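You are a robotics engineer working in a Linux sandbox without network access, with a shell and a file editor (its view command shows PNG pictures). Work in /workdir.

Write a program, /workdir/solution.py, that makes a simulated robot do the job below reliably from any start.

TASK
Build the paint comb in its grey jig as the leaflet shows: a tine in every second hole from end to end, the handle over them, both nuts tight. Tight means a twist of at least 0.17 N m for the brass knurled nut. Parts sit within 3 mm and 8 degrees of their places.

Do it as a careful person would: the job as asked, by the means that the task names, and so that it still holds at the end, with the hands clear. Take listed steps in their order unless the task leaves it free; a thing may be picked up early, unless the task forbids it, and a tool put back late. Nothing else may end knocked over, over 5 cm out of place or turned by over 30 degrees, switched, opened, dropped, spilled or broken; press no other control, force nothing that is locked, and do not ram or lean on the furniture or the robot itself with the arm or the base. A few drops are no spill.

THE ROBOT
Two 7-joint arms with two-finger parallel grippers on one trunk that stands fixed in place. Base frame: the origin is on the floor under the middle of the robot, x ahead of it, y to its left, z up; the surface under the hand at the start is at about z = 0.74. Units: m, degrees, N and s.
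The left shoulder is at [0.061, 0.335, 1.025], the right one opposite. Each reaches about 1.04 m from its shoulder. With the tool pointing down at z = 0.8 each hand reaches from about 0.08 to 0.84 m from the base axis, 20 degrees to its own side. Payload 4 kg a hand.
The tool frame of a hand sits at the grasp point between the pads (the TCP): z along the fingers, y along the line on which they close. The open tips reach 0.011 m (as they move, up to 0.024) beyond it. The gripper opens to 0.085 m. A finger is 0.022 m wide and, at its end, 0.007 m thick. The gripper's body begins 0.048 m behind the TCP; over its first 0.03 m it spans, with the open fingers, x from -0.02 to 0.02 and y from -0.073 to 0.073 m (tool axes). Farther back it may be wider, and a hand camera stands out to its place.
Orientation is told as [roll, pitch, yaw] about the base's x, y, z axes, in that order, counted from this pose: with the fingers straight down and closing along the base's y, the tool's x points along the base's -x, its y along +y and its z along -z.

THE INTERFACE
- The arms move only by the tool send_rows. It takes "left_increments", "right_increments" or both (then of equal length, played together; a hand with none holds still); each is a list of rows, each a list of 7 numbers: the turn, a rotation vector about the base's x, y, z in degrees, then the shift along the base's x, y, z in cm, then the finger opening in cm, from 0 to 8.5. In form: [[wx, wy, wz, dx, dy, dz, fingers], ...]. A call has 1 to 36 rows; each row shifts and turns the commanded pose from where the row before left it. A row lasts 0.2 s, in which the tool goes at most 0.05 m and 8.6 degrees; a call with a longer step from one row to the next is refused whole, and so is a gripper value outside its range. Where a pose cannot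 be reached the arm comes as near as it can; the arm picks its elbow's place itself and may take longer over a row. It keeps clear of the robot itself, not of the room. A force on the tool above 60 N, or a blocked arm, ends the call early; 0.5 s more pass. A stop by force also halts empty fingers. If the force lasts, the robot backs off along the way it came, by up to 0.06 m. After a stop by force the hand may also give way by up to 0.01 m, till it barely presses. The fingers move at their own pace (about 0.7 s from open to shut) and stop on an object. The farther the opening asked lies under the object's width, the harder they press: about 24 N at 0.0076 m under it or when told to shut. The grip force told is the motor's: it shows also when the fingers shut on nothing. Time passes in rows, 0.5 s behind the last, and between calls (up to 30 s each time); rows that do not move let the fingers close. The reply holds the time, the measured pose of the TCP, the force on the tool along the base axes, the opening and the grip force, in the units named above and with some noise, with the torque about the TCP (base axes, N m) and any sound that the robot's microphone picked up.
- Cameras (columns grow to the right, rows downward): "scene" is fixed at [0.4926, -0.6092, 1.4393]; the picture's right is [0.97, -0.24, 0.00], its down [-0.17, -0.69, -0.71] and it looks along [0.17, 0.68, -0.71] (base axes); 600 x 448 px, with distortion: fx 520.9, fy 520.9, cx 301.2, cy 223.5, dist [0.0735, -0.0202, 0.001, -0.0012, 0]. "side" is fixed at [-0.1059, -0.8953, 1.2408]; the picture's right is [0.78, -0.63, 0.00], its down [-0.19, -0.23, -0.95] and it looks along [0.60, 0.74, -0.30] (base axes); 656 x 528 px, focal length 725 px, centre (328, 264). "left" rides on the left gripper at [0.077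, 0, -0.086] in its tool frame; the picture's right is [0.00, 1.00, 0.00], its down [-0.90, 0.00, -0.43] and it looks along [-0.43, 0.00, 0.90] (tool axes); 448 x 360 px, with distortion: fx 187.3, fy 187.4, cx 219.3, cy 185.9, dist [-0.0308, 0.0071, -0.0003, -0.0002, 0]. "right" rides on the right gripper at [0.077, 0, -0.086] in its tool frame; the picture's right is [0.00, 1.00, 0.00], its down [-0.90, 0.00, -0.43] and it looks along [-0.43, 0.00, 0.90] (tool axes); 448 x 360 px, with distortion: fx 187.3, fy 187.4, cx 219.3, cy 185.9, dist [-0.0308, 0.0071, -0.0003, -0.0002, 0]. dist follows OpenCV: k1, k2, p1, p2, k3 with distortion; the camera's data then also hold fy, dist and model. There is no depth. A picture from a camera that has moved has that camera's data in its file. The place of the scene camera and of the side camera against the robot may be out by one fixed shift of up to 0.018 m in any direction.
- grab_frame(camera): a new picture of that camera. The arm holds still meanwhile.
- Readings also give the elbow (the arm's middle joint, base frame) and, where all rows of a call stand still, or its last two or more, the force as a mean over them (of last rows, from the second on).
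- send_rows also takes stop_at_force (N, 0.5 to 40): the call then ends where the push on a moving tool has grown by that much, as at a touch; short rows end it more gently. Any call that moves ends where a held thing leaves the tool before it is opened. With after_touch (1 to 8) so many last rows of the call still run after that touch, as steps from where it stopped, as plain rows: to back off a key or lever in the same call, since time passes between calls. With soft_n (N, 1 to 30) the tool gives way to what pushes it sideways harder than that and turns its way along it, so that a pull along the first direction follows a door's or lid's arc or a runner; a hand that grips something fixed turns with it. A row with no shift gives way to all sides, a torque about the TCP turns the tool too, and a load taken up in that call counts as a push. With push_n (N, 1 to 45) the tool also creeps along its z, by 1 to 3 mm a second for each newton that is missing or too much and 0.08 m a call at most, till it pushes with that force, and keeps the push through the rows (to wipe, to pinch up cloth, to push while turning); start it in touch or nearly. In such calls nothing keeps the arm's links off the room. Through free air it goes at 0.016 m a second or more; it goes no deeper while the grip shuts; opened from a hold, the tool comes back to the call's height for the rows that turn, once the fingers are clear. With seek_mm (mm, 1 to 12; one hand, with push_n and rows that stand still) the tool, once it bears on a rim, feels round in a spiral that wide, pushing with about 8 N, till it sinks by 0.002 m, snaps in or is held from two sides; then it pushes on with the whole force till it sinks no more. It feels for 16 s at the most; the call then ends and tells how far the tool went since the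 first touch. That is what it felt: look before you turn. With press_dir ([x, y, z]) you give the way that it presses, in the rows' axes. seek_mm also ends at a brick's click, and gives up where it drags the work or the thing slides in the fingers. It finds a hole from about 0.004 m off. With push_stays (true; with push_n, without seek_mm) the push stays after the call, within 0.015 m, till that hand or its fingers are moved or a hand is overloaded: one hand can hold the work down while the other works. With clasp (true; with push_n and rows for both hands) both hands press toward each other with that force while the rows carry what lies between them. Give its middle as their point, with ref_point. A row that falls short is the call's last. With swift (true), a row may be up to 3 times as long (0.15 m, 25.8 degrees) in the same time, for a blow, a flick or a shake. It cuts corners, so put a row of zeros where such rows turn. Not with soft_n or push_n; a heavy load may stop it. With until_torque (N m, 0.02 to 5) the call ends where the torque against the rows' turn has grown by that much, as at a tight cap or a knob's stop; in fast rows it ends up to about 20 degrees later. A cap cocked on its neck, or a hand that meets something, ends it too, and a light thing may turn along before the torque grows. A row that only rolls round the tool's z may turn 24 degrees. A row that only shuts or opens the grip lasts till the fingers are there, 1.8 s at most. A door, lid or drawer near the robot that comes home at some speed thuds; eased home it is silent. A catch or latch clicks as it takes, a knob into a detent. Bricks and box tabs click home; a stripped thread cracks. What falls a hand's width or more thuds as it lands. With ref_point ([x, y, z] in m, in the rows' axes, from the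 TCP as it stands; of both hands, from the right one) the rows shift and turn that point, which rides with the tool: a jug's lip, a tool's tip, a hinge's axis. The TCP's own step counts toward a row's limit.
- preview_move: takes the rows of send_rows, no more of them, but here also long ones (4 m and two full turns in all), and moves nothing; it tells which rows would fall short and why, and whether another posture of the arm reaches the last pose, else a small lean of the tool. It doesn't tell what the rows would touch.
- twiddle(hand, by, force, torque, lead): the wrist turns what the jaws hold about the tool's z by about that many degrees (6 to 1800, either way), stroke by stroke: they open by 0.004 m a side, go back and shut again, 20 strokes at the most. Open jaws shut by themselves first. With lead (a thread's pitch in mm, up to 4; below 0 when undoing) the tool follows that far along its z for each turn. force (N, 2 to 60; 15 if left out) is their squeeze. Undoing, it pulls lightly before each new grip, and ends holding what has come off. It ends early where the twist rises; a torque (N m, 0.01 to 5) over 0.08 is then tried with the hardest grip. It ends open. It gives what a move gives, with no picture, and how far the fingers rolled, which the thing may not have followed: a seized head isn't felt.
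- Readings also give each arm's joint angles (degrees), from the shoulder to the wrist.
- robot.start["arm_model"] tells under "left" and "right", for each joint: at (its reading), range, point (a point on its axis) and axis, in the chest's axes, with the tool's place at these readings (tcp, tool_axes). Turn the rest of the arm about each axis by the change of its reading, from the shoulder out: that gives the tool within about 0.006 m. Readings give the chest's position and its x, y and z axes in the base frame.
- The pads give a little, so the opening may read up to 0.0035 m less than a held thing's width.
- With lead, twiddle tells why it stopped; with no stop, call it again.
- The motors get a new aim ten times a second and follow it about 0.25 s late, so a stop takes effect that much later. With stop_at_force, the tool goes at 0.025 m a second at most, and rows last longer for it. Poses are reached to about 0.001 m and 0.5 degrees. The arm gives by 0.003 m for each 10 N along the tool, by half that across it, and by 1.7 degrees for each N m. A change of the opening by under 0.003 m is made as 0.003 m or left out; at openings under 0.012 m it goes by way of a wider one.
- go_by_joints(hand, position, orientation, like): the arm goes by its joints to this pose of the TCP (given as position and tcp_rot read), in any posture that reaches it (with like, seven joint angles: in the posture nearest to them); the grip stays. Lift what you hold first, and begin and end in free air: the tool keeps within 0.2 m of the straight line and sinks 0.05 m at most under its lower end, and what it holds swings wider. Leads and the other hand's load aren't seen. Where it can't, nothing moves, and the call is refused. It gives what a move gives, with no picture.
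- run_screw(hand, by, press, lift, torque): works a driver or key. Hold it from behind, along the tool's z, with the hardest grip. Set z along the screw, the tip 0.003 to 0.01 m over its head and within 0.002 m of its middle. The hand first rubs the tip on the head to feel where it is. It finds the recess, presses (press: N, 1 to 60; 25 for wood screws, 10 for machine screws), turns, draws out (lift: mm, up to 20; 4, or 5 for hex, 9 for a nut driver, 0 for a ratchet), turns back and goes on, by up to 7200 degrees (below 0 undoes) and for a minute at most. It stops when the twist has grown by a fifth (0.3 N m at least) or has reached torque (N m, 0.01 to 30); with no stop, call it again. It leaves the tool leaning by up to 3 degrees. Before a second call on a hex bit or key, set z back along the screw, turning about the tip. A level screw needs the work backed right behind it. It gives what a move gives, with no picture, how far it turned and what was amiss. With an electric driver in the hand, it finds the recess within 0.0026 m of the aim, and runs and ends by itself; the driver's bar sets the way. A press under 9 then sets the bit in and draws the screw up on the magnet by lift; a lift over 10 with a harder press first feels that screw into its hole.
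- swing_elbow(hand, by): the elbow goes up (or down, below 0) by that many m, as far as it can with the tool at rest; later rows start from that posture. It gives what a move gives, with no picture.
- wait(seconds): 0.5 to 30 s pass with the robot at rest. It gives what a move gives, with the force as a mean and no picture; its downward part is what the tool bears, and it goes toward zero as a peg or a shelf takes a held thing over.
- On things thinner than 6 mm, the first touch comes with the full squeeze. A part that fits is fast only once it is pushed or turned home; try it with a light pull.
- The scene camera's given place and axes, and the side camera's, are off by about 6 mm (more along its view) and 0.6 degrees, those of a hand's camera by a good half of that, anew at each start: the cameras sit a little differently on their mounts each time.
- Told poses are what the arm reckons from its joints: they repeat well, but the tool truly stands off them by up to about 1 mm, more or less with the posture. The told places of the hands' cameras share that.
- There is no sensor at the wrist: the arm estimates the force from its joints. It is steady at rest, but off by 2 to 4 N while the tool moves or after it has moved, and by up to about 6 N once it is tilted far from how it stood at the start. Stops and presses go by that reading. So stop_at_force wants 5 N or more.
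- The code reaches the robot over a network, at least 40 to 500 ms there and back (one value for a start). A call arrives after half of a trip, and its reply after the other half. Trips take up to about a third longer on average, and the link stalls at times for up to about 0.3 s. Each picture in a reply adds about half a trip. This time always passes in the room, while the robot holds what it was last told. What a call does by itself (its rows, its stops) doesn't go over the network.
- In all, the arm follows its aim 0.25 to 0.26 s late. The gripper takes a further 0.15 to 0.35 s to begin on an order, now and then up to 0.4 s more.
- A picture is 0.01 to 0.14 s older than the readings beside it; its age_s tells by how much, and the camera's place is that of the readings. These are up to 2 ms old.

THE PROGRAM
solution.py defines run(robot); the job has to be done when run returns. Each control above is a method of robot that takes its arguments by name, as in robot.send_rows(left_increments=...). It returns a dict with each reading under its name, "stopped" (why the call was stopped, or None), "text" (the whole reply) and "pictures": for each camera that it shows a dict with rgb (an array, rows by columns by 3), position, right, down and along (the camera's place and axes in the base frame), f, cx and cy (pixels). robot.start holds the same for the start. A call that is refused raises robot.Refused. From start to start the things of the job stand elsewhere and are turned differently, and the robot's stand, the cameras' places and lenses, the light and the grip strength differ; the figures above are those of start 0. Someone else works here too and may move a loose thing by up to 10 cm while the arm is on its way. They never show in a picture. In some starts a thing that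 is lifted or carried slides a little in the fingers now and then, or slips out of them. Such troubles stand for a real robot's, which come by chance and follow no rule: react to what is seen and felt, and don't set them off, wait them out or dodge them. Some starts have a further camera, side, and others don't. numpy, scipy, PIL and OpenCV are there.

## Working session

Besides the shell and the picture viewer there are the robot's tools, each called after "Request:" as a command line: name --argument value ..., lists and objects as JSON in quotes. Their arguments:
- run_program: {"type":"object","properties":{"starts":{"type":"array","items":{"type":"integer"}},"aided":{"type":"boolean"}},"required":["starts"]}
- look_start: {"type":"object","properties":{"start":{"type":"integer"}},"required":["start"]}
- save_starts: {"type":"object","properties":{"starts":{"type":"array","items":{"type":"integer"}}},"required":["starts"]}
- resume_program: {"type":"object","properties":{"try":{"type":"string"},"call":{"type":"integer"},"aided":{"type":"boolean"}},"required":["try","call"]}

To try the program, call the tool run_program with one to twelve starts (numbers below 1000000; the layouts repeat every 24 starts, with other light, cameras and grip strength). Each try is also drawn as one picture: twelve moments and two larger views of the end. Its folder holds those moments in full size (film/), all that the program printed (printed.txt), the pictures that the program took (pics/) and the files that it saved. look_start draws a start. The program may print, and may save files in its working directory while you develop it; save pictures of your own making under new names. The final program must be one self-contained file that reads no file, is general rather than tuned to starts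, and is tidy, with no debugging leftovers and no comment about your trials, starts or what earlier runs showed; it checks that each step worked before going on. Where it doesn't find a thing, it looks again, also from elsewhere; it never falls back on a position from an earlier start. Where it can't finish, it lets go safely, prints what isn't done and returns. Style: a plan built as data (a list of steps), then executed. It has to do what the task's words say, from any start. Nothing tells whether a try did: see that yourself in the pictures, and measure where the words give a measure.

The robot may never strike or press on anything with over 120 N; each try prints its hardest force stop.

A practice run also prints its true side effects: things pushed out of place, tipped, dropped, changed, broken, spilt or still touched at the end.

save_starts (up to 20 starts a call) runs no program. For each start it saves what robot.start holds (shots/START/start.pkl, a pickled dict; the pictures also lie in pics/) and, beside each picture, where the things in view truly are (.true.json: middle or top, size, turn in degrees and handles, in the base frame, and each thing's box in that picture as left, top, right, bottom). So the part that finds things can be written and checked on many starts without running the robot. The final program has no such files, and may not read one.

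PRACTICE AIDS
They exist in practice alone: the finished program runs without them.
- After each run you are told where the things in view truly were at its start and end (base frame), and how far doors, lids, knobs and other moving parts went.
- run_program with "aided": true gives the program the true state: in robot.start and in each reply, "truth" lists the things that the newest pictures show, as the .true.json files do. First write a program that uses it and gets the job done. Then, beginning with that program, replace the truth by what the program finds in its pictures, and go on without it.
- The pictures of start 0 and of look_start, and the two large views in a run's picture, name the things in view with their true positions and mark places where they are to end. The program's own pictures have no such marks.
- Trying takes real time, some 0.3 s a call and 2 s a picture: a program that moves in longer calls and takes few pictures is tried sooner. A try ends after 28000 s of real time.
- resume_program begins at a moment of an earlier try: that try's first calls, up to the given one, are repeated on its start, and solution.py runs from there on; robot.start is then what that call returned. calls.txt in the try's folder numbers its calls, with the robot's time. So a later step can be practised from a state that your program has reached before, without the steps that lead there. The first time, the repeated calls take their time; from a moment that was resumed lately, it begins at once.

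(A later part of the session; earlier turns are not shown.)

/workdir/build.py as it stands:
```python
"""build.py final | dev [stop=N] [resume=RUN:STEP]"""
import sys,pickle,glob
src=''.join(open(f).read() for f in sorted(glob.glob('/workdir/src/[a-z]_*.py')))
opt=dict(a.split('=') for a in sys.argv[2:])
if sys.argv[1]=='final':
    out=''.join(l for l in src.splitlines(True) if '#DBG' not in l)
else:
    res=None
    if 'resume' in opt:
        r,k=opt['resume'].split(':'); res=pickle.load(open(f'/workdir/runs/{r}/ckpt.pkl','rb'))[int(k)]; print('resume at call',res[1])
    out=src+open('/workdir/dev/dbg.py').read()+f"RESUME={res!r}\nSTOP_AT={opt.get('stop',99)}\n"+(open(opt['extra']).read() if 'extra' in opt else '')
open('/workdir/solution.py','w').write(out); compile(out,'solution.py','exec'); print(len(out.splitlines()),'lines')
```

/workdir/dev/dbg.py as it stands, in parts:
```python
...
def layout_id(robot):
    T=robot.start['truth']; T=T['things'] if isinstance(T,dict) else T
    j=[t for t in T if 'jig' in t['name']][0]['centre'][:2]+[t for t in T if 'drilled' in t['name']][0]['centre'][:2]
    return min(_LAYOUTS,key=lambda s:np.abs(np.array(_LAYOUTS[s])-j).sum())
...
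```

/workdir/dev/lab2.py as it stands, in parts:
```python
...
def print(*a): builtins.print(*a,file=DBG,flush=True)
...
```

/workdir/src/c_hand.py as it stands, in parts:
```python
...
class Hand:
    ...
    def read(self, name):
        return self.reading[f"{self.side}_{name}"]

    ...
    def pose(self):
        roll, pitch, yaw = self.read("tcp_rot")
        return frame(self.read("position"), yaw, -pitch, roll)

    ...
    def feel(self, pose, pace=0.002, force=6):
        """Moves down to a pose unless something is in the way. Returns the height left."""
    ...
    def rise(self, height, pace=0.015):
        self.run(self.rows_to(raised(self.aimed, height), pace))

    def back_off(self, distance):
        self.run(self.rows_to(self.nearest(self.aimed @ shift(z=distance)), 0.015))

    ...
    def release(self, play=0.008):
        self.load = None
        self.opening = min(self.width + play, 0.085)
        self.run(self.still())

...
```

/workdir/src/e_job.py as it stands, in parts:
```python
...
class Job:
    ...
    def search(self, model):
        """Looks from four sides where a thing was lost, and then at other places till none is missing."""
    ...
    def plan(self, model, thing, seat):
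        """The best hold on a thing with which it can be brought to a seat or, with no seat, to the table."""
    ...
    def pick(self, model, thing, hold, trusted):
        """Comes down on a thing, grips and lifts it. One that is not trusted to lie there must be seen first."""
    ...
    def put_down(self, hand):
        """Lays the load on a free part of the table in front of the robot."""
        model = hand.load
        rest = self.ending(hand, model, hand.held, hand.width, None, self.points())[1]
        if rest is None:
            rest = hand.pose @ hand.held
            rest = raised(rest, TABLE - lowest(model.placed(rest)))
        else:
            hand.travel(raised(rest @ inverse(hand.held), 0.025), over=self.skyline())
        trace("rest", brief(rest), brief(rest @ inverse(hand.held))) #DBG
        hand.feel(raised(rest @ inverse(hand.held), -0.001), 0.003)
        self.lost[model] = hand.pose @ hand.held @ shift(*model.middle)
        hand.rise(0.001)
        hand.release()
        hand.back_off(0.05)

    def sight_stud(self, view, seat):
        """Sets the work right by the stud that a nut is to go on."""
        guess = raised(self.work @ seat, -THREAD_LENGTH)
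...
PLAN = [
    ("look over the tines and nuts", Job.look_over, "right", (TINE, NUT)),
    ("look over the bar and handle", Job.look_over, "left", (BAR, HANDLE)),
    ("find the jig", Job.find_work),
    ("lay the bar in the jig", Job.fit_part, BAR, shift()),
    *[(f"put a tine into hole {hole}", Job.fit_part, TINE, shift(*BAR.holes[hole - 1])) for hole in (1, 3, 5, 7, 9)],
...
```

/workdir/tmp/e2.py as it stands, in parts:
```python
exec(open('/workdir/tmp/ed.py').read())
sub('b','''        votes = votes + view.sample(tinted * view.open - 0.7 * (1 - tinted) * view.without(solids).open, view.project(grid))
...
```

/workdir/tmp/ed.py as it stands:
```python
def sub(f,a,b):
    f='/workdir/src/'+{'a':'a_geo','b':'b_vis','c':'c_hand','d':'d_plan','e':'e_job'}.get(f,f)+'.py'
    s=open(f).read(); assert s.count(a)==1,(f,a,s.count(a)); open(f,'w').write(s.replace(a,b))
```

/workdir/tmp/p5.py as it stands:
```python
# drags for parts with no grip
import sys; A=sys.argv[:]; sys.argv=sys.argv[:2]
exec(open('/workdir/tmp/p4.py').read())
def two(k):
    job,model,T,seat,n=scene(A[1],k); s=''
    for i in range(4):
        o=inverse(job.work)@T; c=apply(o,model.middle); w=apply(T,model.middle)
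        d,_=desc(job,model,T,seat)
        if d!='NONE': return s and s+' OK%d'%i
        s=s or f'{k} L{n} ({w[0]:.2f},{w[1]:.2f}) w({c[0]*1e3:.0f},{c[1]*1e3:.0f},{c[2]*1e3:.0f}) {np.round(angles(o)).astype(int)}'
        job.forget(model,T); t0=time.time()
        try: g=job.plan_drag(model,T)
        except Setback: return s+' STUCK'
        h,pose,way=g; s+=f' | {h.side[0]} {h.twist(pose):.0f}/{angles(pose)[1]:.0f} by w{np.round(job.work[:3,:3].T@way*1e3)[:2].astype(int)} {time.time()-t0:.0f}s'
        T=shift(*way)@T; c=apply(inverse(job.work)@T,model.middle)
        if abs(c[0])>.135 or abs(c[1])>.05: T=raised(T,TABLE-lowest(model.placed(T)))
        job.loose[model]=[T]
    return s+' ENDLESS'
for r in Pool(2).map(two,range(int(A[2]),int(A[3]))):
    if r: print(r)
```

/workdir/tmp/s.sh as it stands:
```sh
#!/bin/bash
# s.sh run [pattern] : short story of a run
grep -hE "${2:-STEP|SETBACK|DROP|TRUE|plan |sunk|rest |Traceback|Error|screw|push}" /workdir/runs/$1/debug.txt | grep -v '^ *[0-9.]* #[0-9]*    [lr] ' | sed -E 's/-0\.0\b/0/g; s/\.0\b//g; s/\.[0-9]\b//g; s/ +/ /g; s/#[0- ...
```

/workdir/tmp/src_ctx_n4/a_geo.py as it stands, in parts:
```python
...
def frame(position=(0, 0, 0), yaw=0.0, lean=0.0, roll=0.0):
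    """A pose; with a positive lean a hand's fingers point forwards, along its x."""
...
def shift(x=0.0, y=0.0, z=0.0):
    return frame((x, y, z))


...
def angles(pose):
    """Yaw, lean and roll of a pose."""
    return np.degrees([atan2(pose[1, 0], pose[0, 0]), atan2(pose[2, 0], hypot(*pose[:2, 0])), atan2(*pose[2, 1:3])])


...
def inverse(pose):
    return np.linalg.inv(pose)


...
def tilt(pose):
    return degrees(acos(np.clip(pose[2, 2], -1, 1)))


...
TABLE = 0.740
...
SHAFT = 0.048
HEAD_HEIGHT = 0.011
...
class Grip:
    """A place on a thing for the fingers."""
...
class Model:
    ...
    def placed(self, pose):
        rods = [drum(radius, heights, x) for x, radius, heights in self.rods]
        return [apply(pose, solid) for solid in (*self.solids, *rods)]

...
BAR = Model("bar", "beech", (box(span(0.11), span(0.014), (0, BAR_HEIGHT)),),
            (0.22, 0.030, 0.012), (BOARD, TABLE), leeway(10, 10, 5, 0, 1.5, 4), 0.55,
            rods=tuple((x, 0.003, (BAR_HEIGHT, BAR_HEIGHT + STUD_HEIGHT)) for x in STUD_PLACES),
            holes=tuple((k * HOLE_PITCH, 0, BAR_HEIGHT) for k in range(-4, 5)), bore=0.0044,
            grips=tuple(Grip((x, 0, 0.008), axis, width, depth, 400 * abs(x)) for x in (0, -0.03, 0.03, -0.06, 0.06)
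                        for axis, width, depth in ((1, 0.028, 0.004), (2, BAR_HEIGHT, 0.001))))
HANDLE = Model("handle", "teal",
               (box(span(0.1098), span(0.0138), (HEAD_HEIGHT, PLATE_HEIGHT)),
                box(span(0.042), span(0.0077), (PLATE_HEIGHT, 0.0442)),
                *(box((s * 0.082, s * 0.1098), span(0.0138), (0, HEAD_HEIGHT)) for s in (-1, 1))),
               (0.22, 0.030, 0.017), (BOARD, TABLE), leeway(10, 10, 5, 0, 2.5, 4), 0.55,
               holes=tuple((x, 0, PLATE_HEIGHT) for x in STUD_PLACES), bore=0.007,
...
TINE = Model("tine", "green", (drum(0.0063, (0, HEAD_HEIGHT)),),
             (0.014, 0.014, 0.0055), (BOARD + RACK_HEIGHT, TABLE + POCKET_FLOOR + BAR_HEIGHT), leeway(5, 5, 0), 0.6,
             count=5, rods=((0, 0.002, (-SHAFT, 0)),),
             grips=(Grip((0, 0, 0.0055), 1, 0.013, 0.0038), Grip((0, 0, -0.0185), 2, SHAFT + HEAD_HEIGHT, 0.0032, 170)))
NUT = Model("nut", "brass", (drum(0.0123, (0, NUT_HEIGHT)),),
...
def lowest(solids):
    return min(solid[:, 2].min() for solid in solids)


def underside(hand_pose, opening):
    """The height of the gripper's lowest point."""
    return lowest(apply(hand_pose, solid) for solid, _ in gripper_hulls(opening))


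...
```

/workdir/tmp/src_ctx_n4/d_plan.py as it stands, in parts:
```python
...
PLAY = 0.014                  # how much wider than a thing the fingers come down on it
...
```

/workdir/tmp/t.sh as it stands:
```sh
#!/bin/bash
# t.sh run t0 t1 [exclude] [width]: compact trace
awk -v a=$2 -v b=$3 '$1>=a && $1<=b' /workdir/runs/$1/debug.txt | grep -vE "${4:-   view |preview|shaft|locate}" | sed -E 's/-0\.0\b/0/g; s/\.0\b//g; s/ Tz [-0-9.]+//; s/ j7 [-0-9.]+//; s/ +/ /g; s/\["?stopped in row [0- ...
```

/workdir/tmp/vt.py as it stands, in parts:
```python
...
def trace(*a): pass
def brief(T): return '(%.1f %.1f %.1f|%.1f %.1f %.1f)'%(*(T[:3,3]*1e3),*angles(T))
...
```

```bash
cd /workdir; bash tmp/s.sh 050_start11 "STEP|SETBACK|DROP|TRUE|sunk|rest |drag" 190 | awk '/STEP 4/,0' | head -30; python build.py dev; python tmp/p5.py t 0 200 | grep -c STUCK; python tmp/p5.py t 0 200 | grep STUCK
```

```text
 87 STEP 4 put a tine into hole 1
 87 TRUE tine err [-1. -0. 1.] tilt 0 0 w (271 38 12|89 0 0)
 100 !! the tine slipped 
 118 TRUE tine err [-0. -0. 1.] tilt 0 0 w (271 38 12|89 0 0)
 134 DROP tine row 5 (691 56 901|-124 0 0)
 134 !! the tine slipped 
 149 !! no hand can get at the tine 
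 162 !! no hand can get at the tine 
 174 drag tine (699 64 763|-118 78 0) left (708 70 797|180 -10 0) [54. 45. 0.]
 191 !! the tine had to be drawn into the open 
 206 !! no hand can get at the tine 
 218 !! no hand can get at the tine 
1881 lines
12
0 L0 (0.64,-0.02) w(73,8,-35) [67 84  0] STUCK
9 L9 (0.70,0.32) w(-68,19,-35) [10 84  0] STUCK
11 L11 (0.70,0.10) w(-0,18,-35) [100  84   0] STUCK
68 L20 (0.70,0.19) w(8,20,-35) [154  84   0] STUCK
74 L2 (0.71,0.14) w(7,32,-35) [-29  84   0] STUCK
102 L6 (0.68,0.10) w(59,-7,-35) [-71  84   0] STUCK
115 L19 (0.64,0.17) w(33,8,-35) [26 84  0] STUCK
127 L7 (0.74,0.16) w(-59,15,-35) [76 84  0] STUCK
146 L2 (0.70,0.11) w(40,20,-35) [-150   84    0] STUCK
163 L19 (0.65,0.25) w(-53,18,-35) [10 84  0] STUCK
167 L23 (0.74,0.10) w(48,13,-35) [146  84   0] STUCK
180 L12 (0.64,0.05) w(54,10,-35) [165  84   0] STUCK
```

```bash
cd /workdir; bash tmp/s.sh 050_start13 "STEP|SETBACK|DROP|TRUE|sunk|rest |drag|plan " 170 | awk '/STEP 3/,/STEP 4/' | grep -v "inf None"; for r in 7 12; do bash tmp/s.sh 050_start$r "SETBACK|sits|sunk|stock" 120 | grep -B2 -A2 "not seen"; done; bash tmp/s.sh 050_start8 "SETBACK|sits|sunk|stock" 120 | grep -B2 -A2 "not seen"
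```

```text
 50 STEP 3 lay the bar in the jig
 50 TRUE bar err [1. 0. 1.] tilt 0 0 w (-274 -60 -34|-81 0 0)
 50 plan bar (567 324 749|-171 0 0) 3 (left, (567 324 777|-171 0 0))
 63 !! the bar slipped 
 76 TRUE bar err [ 1. -1. 0.] tilt 90 90 w (-154 -27 -37|-96 -0 -90)
 76 plan bar (601 211 754|173 -0 -90) relay 78 (left, (570 207 778|173 0 -0), (0.03, 0, 0.008))
 93 DROP bar row 9 (436 53 775|135 -0 -39)
 93 !! the bar slipped 
 110 TRUE bar err [ 1. -1. -0.] tilt 110 111 w (6 -208 -35|-136 0 -111)
 110 plan bar (425 48 759|133 0 -111) relay 78 (left, (413 37 778|133 0 -21))
 131 rest (437 54 751|135 0 -40) (446 63 772|135 -0 50)
 132 DROP bar row 0 (437 53 767|135 0 -40)
 132 !! the bar slipped 
 148 TRUE bar err [ 1. -1. 0.] tilt 90 90 w (9 -202 -37|-135 -0 -90)
 148 plan bar (430 45 754|135 -0 -90) relay 66 (left, (425 40 777|135 0 0))
 167 rest (437 54 751|135 0 -40) (447 62 772|135 0 50)
 173 !! the bar was laid down for a better grip 
 189 TRUE bar err [ 0. -1. 0.] tilt 90 90 w (12 -205 -37|-134 0 -89)
 189 plan bar (427 42 754|135 0 -89) relay 66 (left, (422 37 777|135 0 0))
 206 rest (437 54 751|135 0 -40) (446 62 772|135 0 50)
 212 !! the bar was laid down for a better grip 
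 228 TRUE bar err [ 1. -1. 0.] tilt 90 90 w (12 -205 -38|-135 0 -89)
 228 plan bar (428 42 754|135 0 -89) relay 66 (left, (422 36 777|135 0 0))
 245 rest (437 54 750|135 0 -40) (447 62 772|134 0 50)
 251 !! the bar was laid down for a better grip 
 267 TRUE bar err [ 1. -1. -0.] tilt 90 90 w (12 -206 -38|-134 -0 -90)
 267 plan bar (427 43 753|135 -0 -90) relay 66 (left, (421 37 777|135 0 -0))
 283 !! the bar slipped 
 298 TRUE bar err [ 1. -1. 0.] tilt 90 90 w (18 -213 -37|-134 -0 -90)
 298 plan bar (420 37 754|135 -0 -90) relay 66 (left, (414 31 777|135 0 0))
 318 rest (437 54 751|135 0 -40) (447 62 772|134 0 50)
 323 !! the bar was laid down for a better grip 
 340 TRUE bar err [ 1. -0. 0.] tilt 90 90 w (11 -206 -37|-135 0 -90)
 340 plan bar (427 43 754|134 0 -90) relay 66 (left, (421 37 777|134 0 -0))
 358 rest (437 54 750|135 0 -40) (446 63 772|134 0 50)
 364 !! the bar was laid down for a better grip 
 381 TRUE bar err [ 1. -0. 0.] tilt 90 90 w (12 -205 -37|-135 -0 -90)
 381 plan bar (427 43 754|134 -0 -90) relay 66 (left, (422 37 777|134 0 0))
 399 rest (437 54 750|135 0 -40) (447 62 772|134 0 50)
 405 !! the bar was laid down for a better grip 
 421 TRUE bar err [ 1. -1. 0.] tilt 90 90 w (12 -205 -37|-135 -0 -90)
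 421 plan bar (428 43 754|135 -0 -90) relay 66 (left, (422 37 777|135 0 -0))
 441 rest (437 54 751|135 0 -40) (446 63 772|135 0 50)
 447 !! the bar was laid down for a better grip 
 464 TRUE bar err [ 1. -0. 0.] tilt 0 0 w (-7 -186 -44|-135 0 0)
 464 plan bar (441 57 739|134 0 0) 3 (left, (441 57 768|134 0 0))
 491 sunk bar 0
 508 STEP 4 put a tine into hole 1
 623 sunk tine -1
 629 sits tine (6 -0 0|0 0 0) 0
 629 !! the tine is not seen in its seat 
 644 stock tine [(728 29 808|0 0 0)] 
 678 sunk tine -1
 560 sunk tine -0
 565 sits tine (5 -0 0|0 0 0) 0.67
 565 !! the tine is not seen in its seat 
 578 stock tine [(626 29 808|0 0 0)] 
 598 sunk tine -0
 530 sunk nut 0
 542 sits nut (-1 0 -3|0 0 0) 1
 542 !! the nut is not seen in its seat 
 559 stock nut [(770 195 832|0 0 0)] 
```

```bash
cd /workdir; grep -c "bar was laid down" runs/*/debug.txt | grep -v ":0"; bash tmp/t.sh 050_start13 189 213 "   view |shaft|locate|preview" 170; echo; bash tmp/t.sh 050_start13 436 448 "   view |shaft|locate|preview" 170; grep -h "bar was laid\|^.*rest .*\(40.0\|35.0\|30.0\|25.0\))" runs/04[58]*/debug.txt runs/050_start{8,18,21}/debug.txt | cut -c1-150
```

```text
runs/024_start106/debug.txt:3
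runs/045_start724/debug.txt:1
runs/048_start979/debug.txt:1
runs/049_start14/debug.txt:2
runs/049_start21/debug.txt:1
runs/049_start4/debug.txt:1
runs/049_start9/debug.txt:2
runs/050_start13/debug.txt:7
runs/050_start18/debug.txt:1
runs/050_start21/debug.txt:2
runs/050_start8/debug.txt:1
 189.5 #106 l 13 (424.3 124.1 889.5|-82.8 -0.2 0) e[0.3 0.1 -0.5 -0.3 -0.2 0] F [0 0 -0] w 0.0851 0.1 
 189.5 #107 stock bar [(427.9 42.6 754.2|135.1 0 -89.9)] 
 189.5 #107 TRUE bar err [ 0. -1. 0.] tilt 90 90 w (12.5 -205.8 -37.8|-134.9 0 -89.9)
 189.5 #107 plan bar (427.9 42.6 754.2|135.1 0 -89.9) inf None
 189.5 #107 plan bar (427.9 42.6 754.2|135.1 0 -89.9) relay 66.3 (left, (422.2 37 777.9|135.1 0 0.1), (0, 0, 0.008))
 196.6 #108 l 22 (422.2 36.8 870.2|134.9 0 0.2) e[0.2 -0.2 0.2 -0.1 0 0.2] F [0 0 0] w 0.0304 0 
 196.6 #109 sighted bar (427.8 42.6 753.9|135.1 0 -89.9) 1 off (0 0.1 -0.3|0 0 0)
 198.2 #110 l 4 (422.4 37.1 812.8|134.9 -0.1 0.2) e[0.4 0.1 -0.2 -0.1 -0.1 0.2] F [1 0 0] w 0.0304 0.1 
 200.6 #111 l 9 (421.9 37 777.7|135 0 0.2) e[-0.1 0 -0.3 0 0 0.2] F [-0.2, 0.5, 2] w 0.0304 0.1 6 
 200.6 #112 sighted bar (427.5 42.8 754.2|135.1 0 -89.9) 1 off (0.3 0.1 0.3|0 0 0)
 202.1 #113 l 1 (422 36.9 777.7|135 0 0.2) e[0 -0.1 -0.3 0 0 0.2] F [-0 0 2] w 0.016 38.2 
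 203.3 #114 l 3 (422.2 36.7 813.1|134.9 0 0.2) e[0.2 -0.3 0.1 -0.1 0 0.2] F [-0 -0 -1] w 0.016 38.5 
 206.3 #115 l 12 (447.4 62.8 796.4|135 -0.3 50.2) e[0.4 -0.2 -0.6 0 -0.3 0.2] F [-1 0 -0] w 0.016 38.8 
 206.3 #115 rest (437.6 54 751|135 0 -40) (446.9 62.9 772.3|135 0 50)
 208.7 #116 l 9 (447.8 62.4 770.6|135 -0.3 50.2) e[0.8 -0.6 -0.4 0 -0.3 0.2] F [-0 0 0] w 0.016 39 6 
 209.4 #117 l 1 (447.7 62.4 771.6|135 -0.3 50.2) e[0.7 -0.6 -0.4 0 -0.3 0.2] F [-0 0 0] w 0.016 38.3 
 210.8 #118 l 1 (447.8 62.4 771.8|135 -0.3 50.2) e[0.8 -0.6 -0.2 0 -0.3 0.2] F [-0 0 0] w 0.0243 0.1 
 212.2 #119 l 4 (474.8 90.2 803.5|135 -0.4 50.2) e[0.8 0.2 -0.5 0 -0.4 0.2] F [-1 1 -1] w 0.0243 0 
 212.2 #119 SETBACK lay the bar in the jig the bar was laid down for a better grip 

 436 #235 l 9 (421.6 38.3 777.5|135.1 0 -0.1) e[-0.4 0.3 -0.5 0.1 0 -0.1] F [-0 -0 -0] w 0.0301 0.2 6 
 436 #236 sighted bar (428 43.4 754.2|135 -0.1 -90.1) 1 off (0.3 0 0.2|0 0 0)
 437.5 #237 l 1 (422.1 38.1 777.8|135.1 0 -0.1) e[0.1 0.1 -0.2 0.1 0 -0.1] F [-0 0 -0] w 0.016 41 
 438.7 #238 l 3 (422.4 38.7 813.2|135.1 -0.1 -0.1) e[0.4 0.7 0.2 0.1 -0.1 -0.1] F [-0.1, 0, -3.6] w 0.016 40.7 
 441.7 #239 l 12 (447.6 63.1 797|134.7 0.1 49.9) e[0.6 0.1 0 -0.3 0.1 -0.1] F [-1 -0 -2] w 0.016 41 
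 441.7 #239 rest (437.6 54 751|135 0 -40) (446.5 63.4 772.3|135 0 50)
 444.1 #240 l 9 (447.8 63.9 770.9|134.7 0.1 49.9) e[0.8 0.9 -0.1 -0.3 0.1 -0.1] F [-0.9, 0, -1.1] w 0.016 41 6 
 444.9 #241 l 1 (447.4 63.8 771.6|134.7 0.1 49.9) e[0.4 0.8 -0.4 -0.3 0.1 -0.1] F [-0 0 -1] w 0.016 40.9 
 446.1 #242 l 1 (447.8 63.4 772.5|135 0.1 49.8) e[0.8 0.4 0.5 0 0.1 -0.2] F [-0 0 -1] w 0.0243 0.2 
 447.6 #243 l 4 (475 91.2 804.6|135.1 0.1 49.8) e[1 1.2 0.6 0.1 0.1 -0.2] F [-0.9, -1.4, -2] w 0.0243 0 
 447.6 #243 SETBACK lay the bar in the jig the bar was laid down for a better grip 
 114.0 #51 rest (437.6 104.3 751.4|135.0 0.0 -40.0) (447.2 112.3 772.3|135.0 0.0 50.0)
 120.9 #55 SETBACK lay the bar in the jig the bar was laid down for a better grip
 324.7 #190 rest (431.1 93.5 746.9|135.0 0.0 30.0) (429.0 90.2 781.2|135.0 -0.0 -60.0)
 105.7 #57 rest (430.4 194.8 751.3|135.0 0.0 40.0) (421.5 185.9 772.3|135.1 0.1 -50.0)
 112.0 #61 SETBACK lay the bar in the jig the bar was laid down for a better grip 
  97.4 #54 rest (406.1 161.5 751.6|90.0 0.0 -40.0) (418.3 161.5 772.3|90.0 0.0 50.0)
 133.4 #74 rest (406.1 161.5 751.2|-90.0 0.0 40.0) (418.8 161.8 772.3|89.8 0.2 50.0)
 139.0 #78 SETBACK lay the bar in the jig the bar was laid down for a better grip 
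 106.2 #57 rest (430.4 46.0 751.0|-45.0 0.0 -40.0) (421.8 36.2 772.3|135.3 0.2 -50.0)
 112.2 #61 SETBACK lay the bar in the jig the bar was laid down for a better grip 
 116.4 #59 rest (430.4 146.4 751.0|135.0 0.0 40.0) (421.7 136.8 772.3|134.9 -0.0 -50.0)
 123.3 #63 SETBACK lay the bar in the jig the bar was laid down for a better grip 
 162.8 #83 rest (430.4 146.4 751.5|135.0 0.0 40.0) (421.2 138.2 772.3|135.3 0.3 -50.0)
 169.1 #87 SETBACK lay the bar in the jig the bar was laid down for a better grip 
```

```bash
cd /workdir; cat > tmp/rests.py <<'E'
import glob,re
for f in sorted(glob.glob('/workdir/runs/*/debug.txt')):
    L=open(f).read().split('\n'); step=''
    for i,l in enumerate(L):
        if ' STEP ' in l: step=l
        m=re.search(r' rest \((.*?)\) \((.*?)\)',l)
        if m and ('bar' in step or 'handle' in step or ' nut' in step):
            k='bar' if 'lay the bar' in step else 'handle' if 'handle' in step else 'nut'
            rest=[x for x in L[i+1:i+60]]
            slip=next((x for x in rest if 'SETBACK' in x),'')
            nx=next((x for x in rest if 'stock '+k in x),'')
            if 'slipped' in slip or k=='nut': continue
            g=lambda s:[round(float(a)) for a in s.replace('|',' ').split()]
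            s=re.search(r'\[\((.*?)\)',nx)
            print(f.split('/')[-2],k,'z',g(m[1])[2],'tip',g(m[1])[4:],'hand',g(m[2])[4:],'->',s and g(s[1])[4:])
E
python tmp/rests.py
```

```text
021_start4 bar z 751 tip [0, -40] hand [0, 50] -> [0, 0]
022_start12 handle z 747 tip [0, 30] hand [-2, -60] -> [0, 0]
022_start18 handle z 747 tip [0, -30] hand [0, 60] -> [0, 0]
022_start9 bar z 750 tip [0, -40] hand [0, 50] -> [0, 0]
024_start106 bar z 752 tip [0, 40] hand [-2, -50] -> [0, 91]
024_start106 bar z 751 tip [0, 40] hand [0, -50] -> [0, 0]
024_start106 bar z 751 tip [0, 40] hand [0, -50] -> [0, 0]
026_start3 handle z 747 tip [0, 30] hand [-8, -61] -> [0, -80]
026_start3 handle z 747 tip [0, -30] hand [0, 60] -> [0, 0]
029_start22 handle z 747 tip [0, 30] hand [0, -60] -> [0, 0]
045_start724 bar z 751 tip [0, -40] hand [0, 50] -> [0, 0]
045_start732 handle z 747 tip [0, 30] hand [0, -60] -> [0, 0]
048_start979 bar z 751 tip [0, 40] hand [0, -50] -> [0, 0]
049_start10 handle z 747 tip [0, -30] hand [0, -60] -> [0, 0]
049_start14 bar z 751 tip [0, 40] hand [-2, -50] -> [0, 90]
049_start14 bar z 751 tip [0, 40] hand [0, -50] -> [0, 0]
049_start17 handle z 747 tip [0, -30] hand [0, 60] -> [0, 0]
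049_start17 handle z 747 tip [0, -30] hand [0, 60] -> [0, 102]
049_start17 handle z 747 tip [0, 30] hand [0, -60] -> [0, 101]
049_start17 handle z 747 tip [0, 30] hand [0, -60] -> [0, 0]
049_start21 bar z 751 tip [0, 40] hand [0, -50] -> [0, 0]
049_start4 bar z 752 tip [0, -40] hand [0, 50] -> [0, 0]
049_start5 handle z 747 tip [0, 30] hand [0, -60] -> [0, 0]
049_start9 bar z 751 tip [0, 40] hand [0, 50] -> [0, -90]
049_start9 bar z 751 tip [0, -40] hand [0, 50] -> [0, 0]
049_start9 handle z 747 tip [0, 30] hand [0, -60] -> [0, 101]
049_start9 handle z 747 tip [0, 30] hand [0, -60] -> [0, 0]
050_start13 bar z 751 tip [0, -40] hand [0, 50] -> [0, -90]
050_start13 bar z 751 tip [0, -40] hand [0, 50] -> [0, -90]
050_start13 bar z 751 tip [0, -40] hand [0, 50] -> [0, -90]
050_start13 bar z 751 tip [0, -40] hand [0, 50] -> [0, -90]
050_start13 bar z 751 tip [0, -40] hand [0, 50] -> [0, -90]
050_start13 bar z 751 tip [0, -40] hand [0, 50] -> [0, -90]
050_start13 bar z 751 tip [0, -40] hand [0, 50] -> [0, 0]
050_start16 handle z 747 tip [0, 30] hand [0, 60] -> [0, -100]
050_start16 handle z 747 tip [0, -30] hand [0, 60] -> [0, -1]
050_start18 bar z 751 tip [0, -40] hand [0, -50] -> [0, 0]
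050_start21 bar z 751 tip [0, 40] hand [0, -50] -> [0, 112]
050_start21 bar z 752 tip [0, 40] hand [0, -50] -> [0, 0]
050_start3 handle z 747 tip [0, 30] hand [0, 60] -> [0, 0]
050_start8 bar z 751 tip [0, 40] hand [0, 50] -> [0, -1]
```

```bash
cd /workdir; cat > tmp/e1.py <<'E'
exec(open('/workdir/tmp/ed.py').read())
sub('e','''        hand.rise(0.001)
        hand.release()
        hand.back_off(0.05)
''','''        hand.rise(0.001)
        hand.release(PLAY / 2)
        if abs(hand.aim[5]) > 35:           # drawn back on the level, the upper finger tips the thing the right way
            hand.feel(shift(*0.03 * hand.pose[:2, 2]) @ hand.aimed, 0.004)
        hand.back_off(0.05)
''')
sub('a','''             grips=(Grip((0, 0, 0.0055), 1, 0.013, 0.0038), Grip((0, 0, -0.0185), 2, SHAFT + HEAD_HEIGHT, 0.0032, 170)))''',
'''             grips=(Grip((0, 0, 0.0055), 1, 0.013, 0.0038), Grip((0, 0, -0.0185), 2, SHAFT + HEAD_HEIGHT, 0.0032, 170),
                    *(Grip((0, 0, z), 1, 0.004, depth, 200) for z, depth in ((-0.02, 0.0028), (-0.038, 0.0013)))))''')
E
python tmp/e1.py; sed -i 's/hand.release(PLAY \/ 2)/hand.release()/' src/e_job.py; python build.py dev; python tmp/p5.py t 0 200 > tmp/p5t.txt; grep -c . tmp/p5t.txt; grep STUCK tmp/p5t.txt; python tmp/p4.py t 0 200 "0.0" | grep "\-0.0[23]8* *\]" | cut -c1-170
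```

```text
1884 lines
13
9 L9 (0.70,0.32) w(-68,19,-35) [10 84  0] STUCK
68 L20 (0.70,0.19) w(8,20,-35) [154  84   0] STUCK
74 L2 (0.71,0.14) w(7,32,-35) [-29  84   0] STUCK
115 L19 (0.64,0.17) w(33,8,-35) [26 84  0] STUCK
163 L19 (0.65,0.25) w(-53,18,-35) [10 84  0] STUCK
167 L23 (0.74,0.10) w(48,13,-35) [146  84   0] STUCK
180 L12 (0.64,0.05) w(54,10,-35) [165  84   0] STUCK
15 L15 (0.61,0.13) | w(23,-64,-45) [-11  84   0] | l[ 0.    0.   -0.02] 11/-25/0>31/0/-1 REST(400.0 160.5 746.6|-90.0 84.5 0.0)
19 L19 (0.67,0.26) | w(-61,39,-35) [11 84  0] | l[ 0.    0.   -0.02] 20/10/0>22/0/0 REST(400.0 210.5 746.6|-90.0 84.5 0.0)
23 L23 (0.79,0.10) | w(49,64,-45) [163  84   0] | l[ 0.    0.   -0.02] -1/-20/0>25/0/0 REST(400.0 139.5 746.6|90.0 84.5 0.0)
24 L0 (0.64,0.08) | w(-30,13,-35) [-88  84   0] | l[ 0.    0.   -0.02] -63/0/0>40/0/0 REST(400.0 60.5 746.6|-90.0 84.5 0.0)
50 L2 (0.66,0.13) | w(18,-18,-35) [-174   84    0] | l[ 0.    0.   -0.02] 22/-40/0>23/0/1 REST(400.0 139.5 746.6|90.0 84.5 0.0) p1
53 L5 (0.73,0.02) | w(70,-30,-35) [-10  84   0] | r[ 0.    0.   -0.02] 39/-25/0>-46/0/-1 REST(400.0 75.5 746.6|-90.0 84.5 0.0)
69 L21 (0.69,0.14) | w(9,66,-45) [-5 84  0] | l[ 0.    0.   -0.02] 13/-15/0>30/0/0 REST(400.0 160.5 746.6|-90.0 84.5 0.0)
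94 L22 (0.77,0.18) | w(92,40,-35) [31 84  0] | l[ 0.    0.   -0.02] -62/-35/0>21/0/1 REST(400.0 159.5 746.6|90.0 84.5 0.0)
96 L0 (0.64,-0.02) | w(75,9,-35) [-94  84   0] | l[ 0.    0.   -0.02] -60/-5/0>41/0/0 REST(400.0 60.5 746.6|-90.0 84.5 0.0)
114 L18 (0.70,0.02) | w(35,26,-35) [-113   84    0] | l[ 0.    0.   -0.02] 93/-5/0>38/0/0 REST(400.0 39.5 746.6|90.0 84.5 0.0)
140 L20 (0.72,0.16) | w(39,37,-35) [170  84   0] | l[ 0.    0.   -0.02] 3/5/0>21/0/0 REST(400.0 189.5 746.6|90.0 84.5 0.0)
145 L1 (0.74,0.22) | w(-74,67,-45) [165  84   0] | l[ 0.    0.   -0.02] -7/0/0>27/0/0 REST(400.0 139.5 746.6|90.0 84.5 0.0)
149 L5 (0.76,-0.02) | w(113,-64,-45) [-3 84  0] | r[ 0.    0.   -0.02] 50/-30/0>-45/0/-1 REST(400.0 75.5 746.6|-90.0 84.5 0.0)
155 L11 (0.72,0.18) | w(-81,40,-35) [166  84   0] | l[ 0.    0.   -0.02] -2/5/0>34/0/0 REST(400.0 89.5 746.6|90.0 84.5 0.0)
177 L9 (0.69,0.31) | w(-60,17,-35) [-76  84   0] | l[ 0.    0.   -0.02] -73/0/0>15/0/0 REST(400.0 260.5 746.6|-90.0 84.5 0.0)
188 L20 (0.70,0.27) | w(-66,27,-35) [-56  84   0] | l[ 0.    0.   -0.02] -48/-10/0>23/0/0 REST(400.0 210.5 746.6|-90.0 84.5 0.0)
```

```bash
cd /workdir; cat > dev/tiplab.py <<'E'

# ---- tip lab: lay long parts on their sides and stand them up again; take tines by the shaft
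_restings=restings; _holds=holds; _M=dict(side=0,force=None)
def restings(model,held,opening,work,points):
    if not _M['side']: return _restings(model,held,opening,work,points)
    att=frame(roll=_M['side']); bottom=lowest(model.placed(att)); drop=max(bottom-underside(att@inverse(held),opening),0)
    return [(0,frame((.42,work[1,3],TABLE+drop-bottom),yaw)@att) for yaw in(90,270)]
def holds(hand,model,thing):
    for h in _holds(hand,model,thing):
        if _M['force'] is None or h.grip is model.grips[_M['force'][0]] and abs(angles(h.pose)[1]-_M['force'][1])<3: yield h
def relay(job,model,side=0,force=None):
    if model in job.lost: job.search(model)
    thing=min(job.loose[model],key=lambda p:p[0,3])
    _M['force']=force; hold=job.plan(model,thing,None); _M['force']=None
    if hold is None: trace('LAB none',force); return
    job.pick(model,thing,hold,True); trace('LAB picked',model.name,force,hold.hand.width); _M['side']=side
    try: job.put_down(hold.hand)
    finally: _M['side']=0
    job.search(model); now=min(job.loose[model],key=lambda p:p[0,3])
    trace('LAB',model.name,'side',side,force,brief(thing),'->',brief(now))
def topple(job,model,side):
    if model in job.lost: job.search(model)
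    if tilt(job.loose[model][0])<30: relay(job,model,side)
def right(job,model):
    if model in job.lost: job.search(model)
    if tilt(job.loose[model][0])>30: relay(job,model)
_run2=run
def run(robot):
    k=layout_id(robot)%3
    if k==2: PLAN[3:]=[('lay',relay,TINE)]+[('shaft',relay,TINE,0,f) for f in((2,0),(3,0),(2,-25),(3,-25),(2,-45),(3,-45),(2,-60),(3,-60))]
    else:
        m=(BAR,HANDLE)[k]; PLAN[3:]=[s for side in(68,-68,68,-68) for s in(('topple',topple,m,side),('right',right,m))]
    globals()['ATTEMPTS']=3
    _run2(robot)
E
python build.py dev extra=dev/tiplab.py
```

```text
1918 lines
```

Request:
run_program --starts '[12,18,13,1,11,2]' --aided true

```text
start 12: the program ran to its end; ended at 213 s after 115 calls; force stops 0; side effects: none; picture: runs/051_start12/film.png
truly, at the start (base frame, m): grey comb jig middle [0.628, 0.1, 0.77], turned -90.0 degrees; drilled comb bar middle [0.578, 0.334, 0.772], turned 28.0 degrees; green-headed tine middle [0.528, -0.155, 0.78], turned -90.0 degrees; green-headed tine middle [0.578, -0.155, 0.78], turned -90.0 degrees; green-headed tine middle [0.628, -0.155, 0.78], turned -90.0 degrees; green-headed tine middle [0.678, -0.155, 0.78], turned -90.0 degrees; green-headed tine middle [0.728, -0.155, 0.78], turned -90.0 degrees; teal comb handle middle [0.578, 0.521, 0.768], turned -93.0 degrees; brass knurled nut middle [0.584, -0.118, 0.754], turned 169.0 degrees; brass knurled nut middle [0.672, -0.119, 0.754], turned -174.0 degrees; comb tine board middle [0.628, -0.2, 0.769], turned -90.0 degrees
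truly, at the end (base frame, m): grey comb jig middle [0.628, 0.1, 0.77], turned -90.0 degrees; drilled comb bar middle [0.578, 0.335, 0.772], turned 28.0 degrees; green-headed tine middle [0.528, -0.155, 0.78], turned -90.0 degrees; green-headed tine middle [0.578, -0.155, 0.78], turned -90.0 degrees; green-headed tine middle [0.628, -0.155, 0.78], turned -90.0 degrees; green-headed tine middle [0.678, -0.155, 0.78], turned -90.0 degrees; green-headed tine middle [0.728, -0.155, 0.78], turned -90.0 degrees; teal comb handle middle [0.578, 0.521, 0.768], turned -93.0 degrees; brass knurled nut middle [0.584, -0.118, 0.754], turned 169.0 degrees; brass knurled nut middle [0.672, -0.119, 0.754], turned -174.0 degrees; comb bar board middle [0.624, 0.403, 0.744], turned -86.0 degrees
The comb is built.

start 18: the program ran to its end; ended at 219 s after 111 calls; force stops 0; side effects: none; picture: runs/051_start18/film.png
truly, at the start (base frame, m): grey comb jig middle [0.678, 0.05, 0.77], turned -90.0 degrees; drilled comb bar middle [0.625, 0.311, 0.772], turned -11.0 degrees; green-headed tine middle [0.572, -0.182, 0.78], turned -91.0 degrees; green-headed tine middle [0.622, -0.183, 0.78], turned -91.0 degrees; green-headed tine middle [0.672, -0.183, 0.78], turned -91.0 degrees; green-headed tine middle [0.722, -0.184, 0.78], turned -91.0 degrees; green-headed tine middle [0.772, -0.184, 0.78], turned -91.0 degrees; teal comb handle middle [0.653, 0.436, 0.771], turned -148.0 degrees; brass knurled nut middle [0.621, -0.273, 0.754], turned -91.0 degrees; brass knurled nut middle [0.716, -0.218, 0.754], turned -91.0 degrees; comb tine board middle [0.671, -0.228, 0.769], turned -91.0 degrees; comb bar board middle [0.661, 0.375, 0.744], turned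 -96.0 degrees
truly, at the end (base frame, m): grey comb jig middle [0.678, 0.05, 0.77], turned -90.0 degrees; drilled comb bar middle [0.626, 0.309, 0.772], turned -12.0 degrees; green-headed tine middle [0.572, -0.182, 0.78], turned -91.0 degrees; green-headed tine middle [0.622, -0.183, 0.78], turned -91.0 degrees; green-headed tine middle [0.672, -0.183, 0.78], turned -91.0 degrees; green-headed tine middle [0.722, -0.184, 0.78], turned -91.0 degrees; green-headed tine middle [0.772, -0.184, 0.78], turned -91.0 degrees; teal comb handle middle [0.653, 0.436, 0.771], turned -148.0 degrees; brass knurled nut middle [0.621, -0.273, 0.754], turned -91.0 degrees; brass knurled nut middle [0.716, -0.218, 0.754], turned -91.0 degrees; comb bar board middle [0.661, 0.375, 0.744], turned -96.0 degrees
The comb is built.

start 13: the program ran to its end; ended at 200 s after 112 calls; force stops 0; side effects: none; picture: runs/051_start13/film.png
truly, at the start (base frame, m): grey comb jig middle [0.628, 0.05, 0.77], turned -90.0 degrees; drilled comb bar middle [0.567, 0.324, 0.772], turned 9.0 degrees; green-headed tine middle [0.529, -0.191, 0.78], turned -92.0 degrees; green-headed tine middle [0.579, -0.192, 0.78], turned -92.0 degrees; green-headed tine middle [0.629, -0.194, 0.78], turned -92.0 degrees; green-headed tine middle [0.679, -0.196, 0.78], turned -92.0 degrees; green-headed tine middle [0.729, -0.197, 0.78], turned -92.0 degrees; teal comb handle middle [0.622, 0.434, 0.771], turned -13.0 degrees; brass knurled nut middle [0.576, -0.282, 0.754], turned -92.0 degrees; brass knurled nut middle [0.674, -0.245, 0.754], turned -113.0 degrees; comb tine board middle [0.628, -0.239, 0.769], turned -92.0 degrees
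truly, at the end (base frame, m): grey comb jig middle [0.628, 0.05, 0.77], turned -90.0 degrees; drilled comb bar middle [0.567, 0.324, 0.772], turned 9.0 degrees; green-headed tine middle [0.529, -0.191, 0.78], turned -92.0 degrees; green-headed tine middle [0.579, -0.192, 0.78], turned -92.0 degrees; green-headed tine middle [0.629, -0.194, 0.78], turned -92.0 degrees; green-headed tine middle [0.679, -0.196, 0.78], turned -92.0 degrees; green-headed tine middle [0.729, -0.197, 0.78], turned -92.0 degrees; teal comb handle middle [0.623, 0.43, 0.771], turned -11.0 degrees; brass knurled nut middle [0.576, -0.282, 0.754], turned -92.0 degrees; brass knurled nut middle [0.674, -0.245, 0.754], turned -113.0 degrees; comb bar board middle [0.628, 0.35, 0.744], turned -90.0 degrees; comb tine board middle [0.628, -0.239, 0.769], turned -92.0 degrees
The comb is built.

start 1: the program ran to its end; ended at 217 s after 111 calls; force stops 0; side effects: none; picture: runs/051_start1/film.png
truly, at the start (base frame, m): grey comb jig middle [0.678, 0.15, 0.77], turned -90.0 degrees; drilled comb bar middle [0.661, 0.422, 0.772], turned -13.0 degrees; green-headed tine middle [0.572, -0.101, 0.78], turned -89.0 degrees; green-headed tine middle [0.622, -0.1, 0.78], turned -89.0 degrees; green-headed tine middle [0.672, -0.098, 0.78], turned -89.0 degrees; green-headed tine middle [0.722, -0.097, 0.78], turned -89.0 degrees; green-headed tine middle [0.772, -0.096, 0.78], turned -89.0 degrees; teal comb handle middle [0.615, 0.569, 0.771], turned -176.0 degrees; brass knurled nut middle [0.616, -0.17, 0.754], turned -24.0 degrees; brass knurled nut middle [0.709, -0.06, 0.754], turned 59.0 degrees; comb tine board middle [0.673, -0.143, 0.769], turned -89.0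 degrees
truly, at the end (base frame, m): grey comb jig middle [0.678, 0.15, 0.77], turned -90.0 degrees; drilled comb bar middle [0.662, 0.422, 0.772], turned -13.0 degrees; green-headed tine middle [0.572, -0.101, 0.78], turned -89.0 degrees; green-headed tine middle [0.622, -0.1, 0.78], turned -89.0 degrees; green-headed tine middle [0.672, -0.098, 0.78], turned -89.0 degrees; green-headed tine middle [0.722, -0.097, 0.78], turned -89.0 degrees; green-headed tine middle [0.772, -0.096, 0.78], turned -89.0 degrees; teal comb handle middle [0.615, 0.568, 0.771], turned -176.0 degrees; brass knurled nut middle [0.616, -0.17, 0.754], turned -24.0 degrees; brass knurled nut middle [0.709, -0.06, 0.754], turned 59.0 degrees; comb bar board middle [0.623, 0.475, 0.744], turned -78.0 degrees
The comb is built.

start 11: the program ran to its end; ended at 466 s after 275 calls; force stops 0; side effects: none; picture: runs/051_start11/film.png
truly, at the start (base frame, m): grey comb jig middle [0.678, 0.1, 0.77], turned -90.0 degrees; drilled comb bar middle [0.678, 0.377, 0.772], turned 1.0 degrees; green-headed tine middle [0.567, -0.179, 0.78], turned -87.0 degrees; green-headed tine middle [0.617, -0.177, 0.78], turned -87.0 degrees; green-headed tine middle [0.667, -0.174, 0.78], turned -87.0 degrees; green-headed tine middle [0.717, -0.171, 0.78], turned -87.0 degrees; green-headed tine middle [0.767, -0.168, 0.78], turned -87.0 degrees; teal comb handle middle [0.629, 0.48, 0.771], turned 3.0 degrees; brass knurled nut middle [0.616, -0.22, 0.754], turned -162.0 degrees; brass knurled nut middle [0.713, -0.109, 0.754], turned 45.0 degrees; comb tine board middle [0.669, -0.219, 0.769], turned -87.0 degrees
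truly, at the end (base frame, m): grey comb jig middle [0.678, 0.1, 0.77], turned -90.0 degrees; drilled comb bar middle [0.678, 0.377, 0.772], turned 1.0 degrees; green-headed tine middle [0.406, 0.095, 0.745], turned 117.0 degrees; green-headed tine middle [0.617, -0.177, 0.78], turned -87.0 degrees; green-headed tine middle [0.667, -0.174, 0.78], turned -87.0 degrees; green-headed tine middle [0.717, -0.171, 0.78], turned -87.0 degrees; green-headed tine middle [0.767, -0.168, 0.78], turned -87.0 degrees; teal comb handle middle [0.629, 0.48, 0.771], turned 3.0 degrees; brass knurled nut middle [0.616, -0.22, 0.754], turned -162.0 degrees; brass knurled nut middle [0.713, -0.109, 0.754], turned 45.0 degrees; comb bar board middle [0.67, 0.394, 0.744], turned -96.0 degrees
shaft: the fingers did not shut on the tine
The comb is built.

start 2: the program ran to its end; ended at 529 s after 321 calls; force stops 0; side effects: none; picture: runs/051_start2/film.png
truly, at the start (base frame, m): grey comb jig middle [0.678, 0.15, 0.77], turned -90.0 degrees; drilled comb bar middle [0.68, 0.403, 0.772], turned -10.0 degrees; green-headed tine middle [0.58, -0.132, 0.78], turned -90.0 degrees; green-headed tine middle [0.63, -0.133, 0.78], turned -90.0 degrees; green-headed tine middle [0.68, -0.133, 0.78], turned -90.0 degrees; green-headed tine middle [0.73, -0.133, 0.78], turned -90.0 degrees; green-headed tine middle [0.78, -0.134, 0.78], turned -90.0 degrees; teal comb handle middle [0.69, 0.54, 0.768], turned 164.0 degrees; brass knurled nut middle [0.629, -0.223, 0.754], turned -90.0 degrees; brass knurled nut middle [0.735, -0.212, 0.754], turned -80.0 degrees; comb tine board middle [0.68, -0.178, 0.769], turned -90.0 degrees; comb bar board middle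 [0.652, 0.437, 0.744], turned -82.0 degrees; comb leaflet middle [0.939, 0.162, 0.873], turned -89.0 degrees
truly, at the end (base frame, m): grey comb jig middle [0.678, 0.15, 0.77], turned -90.0 degrees; drilled comb bar middle [0.68, 0.403, 0.772], turned -10.0 degrees; green-headed tine middle [0.404, 0.141, 0.745], turned 6.0 degrees; green-headed tine middle [0.63, -0.133, 0.78], turned -90.0 degrees; green-headed tine middle [0.68, -0.133, 0.78], turned -90.0 degrees; green-headed tine middle [0.73, -0.133, 0.78], turned -90.0 degrees; green-headed tine middle [0.78, -0.134, 0.78], turned -90.0 degrees; teal comb handle middle [0.69, 0.54, 0.768], turned 164.0 degrees; brass knurled nut middle [0.629, -0.223, 0.754], turned -90.0 degrees; brass knurled nut middle [0.736, -0.213, 0.754], turned -80.0 degrees; comb bar board middle [0.652, 0.437, 0.744], turned -82.0 degrees
shaft: the tine slipped out of the fingers
shaft: the fingers did not shut on the tine
shaft: the right arm was stopped: stopped in row 1 (right hand): the held thing left the tool; the commanded pose is now the measured one
The comb is built.
```

```bash
cd /workdir; for r in runs/051_*; do echo $r; grep -hE "LAB|SETBACK|Error" $r/debug.txt | sed -E 's/\.[0-9]\b//g; s/ +/ /g' | grep -v "picked \(bar\|handle\)" | cut -c1-130; done
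```

```text
runs/051_start1
 96 #47 LAB handle side 68 None (614 569 749|-175 0 0) -> (614 569 749|-176 0 0)
 134 #67 LAB handle side -68 None (614 569 749|-176 0 0) -> (616 569 749|-176 -0 0)
 175 #89 LAB handle side 68 None (616 569 749|-176 -0 0) -> (614 568 749|-176 0 0)
 214 #110 LAB handle side -68 None (614 568 749|-176 0 0) -> (615 568 749|-175 0 -0)
runs/051_start11
 71 #41 LAB picked tine None 0.0129
 98 #56 LAB tine side 0 None (567 -180 799|0 0 0) -> (403 111 746|-87 84 0)
 114 #65 LAB picked tine (2, 0) 0.004
 135 #78 LAB tine side 0 (2, 0) (403 111 746|-87 84 0) -> (399 112 746|-85 84 0)
 149 #85 LAB picked tine (3, 0) 0.004
 172 #100 LAB tine side 0 (3, 0) (399 112 746|-85 84 0) -> (400 111 746|-87 84 0)
 187 #108 LAB picked tine (2, -25) 0.004
 209 #122 LAB tine side 0 (2, -25) (400 111 746|-87 84 0) -> (401 111 746|-92 84 0)
 224 #130 LAB picked tine (3, -25) 0.0036
 247 #145 LAB tine side 0 (3, -25) (401 111 746|-92 84 0) -> (397 111 746|-84 84 0)
 266 #159 LAB picked tine (2, -45) 0.004
 292 #174 LAB tine side 0 (2, -45) (397 111 746|-84 84 0) -> (400 112 746|-86 84 0)
 309 #184 SETBACK shaft the fingers did not shut on the tine 
 344 #203 LAB picked tine (3, -45) 0.004
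 368 #217 LAB tine side 0 (3, -45) (429 110 746|-113 84 0) -> (400 39 746|-87 84 0)
 386 #233 LAB picked tine (2, -60) 0.004
 408 #247 LAB tine side 0 (2, -60) (400 39 746|-87 84 0) -> (399 112 746|-87 84 0)
 430 #259 LAB picked tine (3, -60) 0.004
 452 #273 LAB tine side 0 (3, -60) (399 112 746|-87 84 0) -> (424 100 746|-164 84 0)
runs/051_start12
 92 #48 LAB bar side 68 None (578 333 749|-151 -0 0) -> (578 333 749|-152 -0 0)
 131 #70 LAB bar side -68 None (578 333 749|-152 -0 0) -> (579 333 749|-152 -0 0)
 172 #93 LAB bar side 68 None (579 333 749|-152 -0 0) -> (578 334 749|-152 -0 0)
 210 #114 LAB bar side -68 None (578 334 749|-152 -0 0) -> (578 334 748|-152 -0 -0)
runs/051_start13
 86 #47 LAB handle side 68 None (622 434 748|167 0 0) -> (623 434 748|167 -0 0)
 123 #69 LAB handle side -68 None (623 434 748|167 -0 0) -> (623 434 748|167 -0 0)
 159 #90 LAB handle side 68 None (623 434 748|167 -0 0) -> (623 431 748|167 -0 0)
 195 #111 LAB handle side -68 None (623 431 748|167 -0 0) -> (623 429 748|168 0 -0)
runs/051_start18
 92 #47 LAB bar side 68 None (624 310 749|168 -0 -0) -> (624 311 748|168 -0 0)
 131 #67 LAB bar side -68 None (624 311 748|168 -0 0) -> (624 311 748|168 -0 0)
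 173 #89 LAB bar side 68 None (624 311 748|168 -0 0) -> (625 309 748|168 -0 0)
 213 #110 LAB bar side -68 None (625 309 748|168 -0 0) -> (625 308 748|168 -0 0)
runs/051_start2
 68 #38 LAB picked tine None 0.0128
 97 #53 LAB tine side 0 None (579 -131 799|0 0 0) -> (401 161 746|-88 84 0)
 115 #64 LAB picked tine (2, 0) 0.004
 135 #78 LAB tine side 0 (2, 0) (401 161 746|-88 84 0) -> (399 162 746|-87 84 0)
 166 #88 SETBACK shaft the tine slipped out of the fingers 
 200 #108 SETBACK shaft the fingers did not shut on the tine 
 232 #125 LAB picked tine (3, 0) 0.004
 258 #140 LAB tine side 0 (3, 0) (421 141 746|-94 84 0) -> (402 160 746|-90 84 0)
 270 #148 LAB picked tine (2, -25) 0.004
 291 #162 LAB tine side 0 (2, -25) (402 160 746|-90 84 0) -> (405 161 746|-93 84 0)
 306 #170 SETBACK shaft the right arm was stopped: stopped in row 1 (right hand): the held thing left the tool; the commanded pose
 336 #187 LAB picked tine (3, -25) 0.004
 358 #201 LAB tine side 0 (3, -25) (413 161 746|-98 84 0) -> (401 160 746|-89 84 0)
 373 #214 LAB picked tine (2, -45) 0.004
 398 #229 LAB tine side 0 (2, -45) (401 160 746|-89 84 0) -> (400 162 746|-88 84 0)
 415 #241 LAB picked tine (3, -45) 0.004
 441 #256 LAB tine side 0 (3, -45) (400 162 746|-88 84 0) -> (400 161 746|-88 84 0)
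 457 #270 LAB picked tine (2, -60) 0.004
 479 #284 LAB tine side 0 (2, -60) (400 161 746|-88 84 0) -> (400 160 746|-88 84 0)
 497 #305 LAB picked tine (3, -60) 0.004
 525 #320 LAB tine side 0 (3, -60) (400 160 746|-88 84 0) -> (408 159 746|-100 84 0)
```

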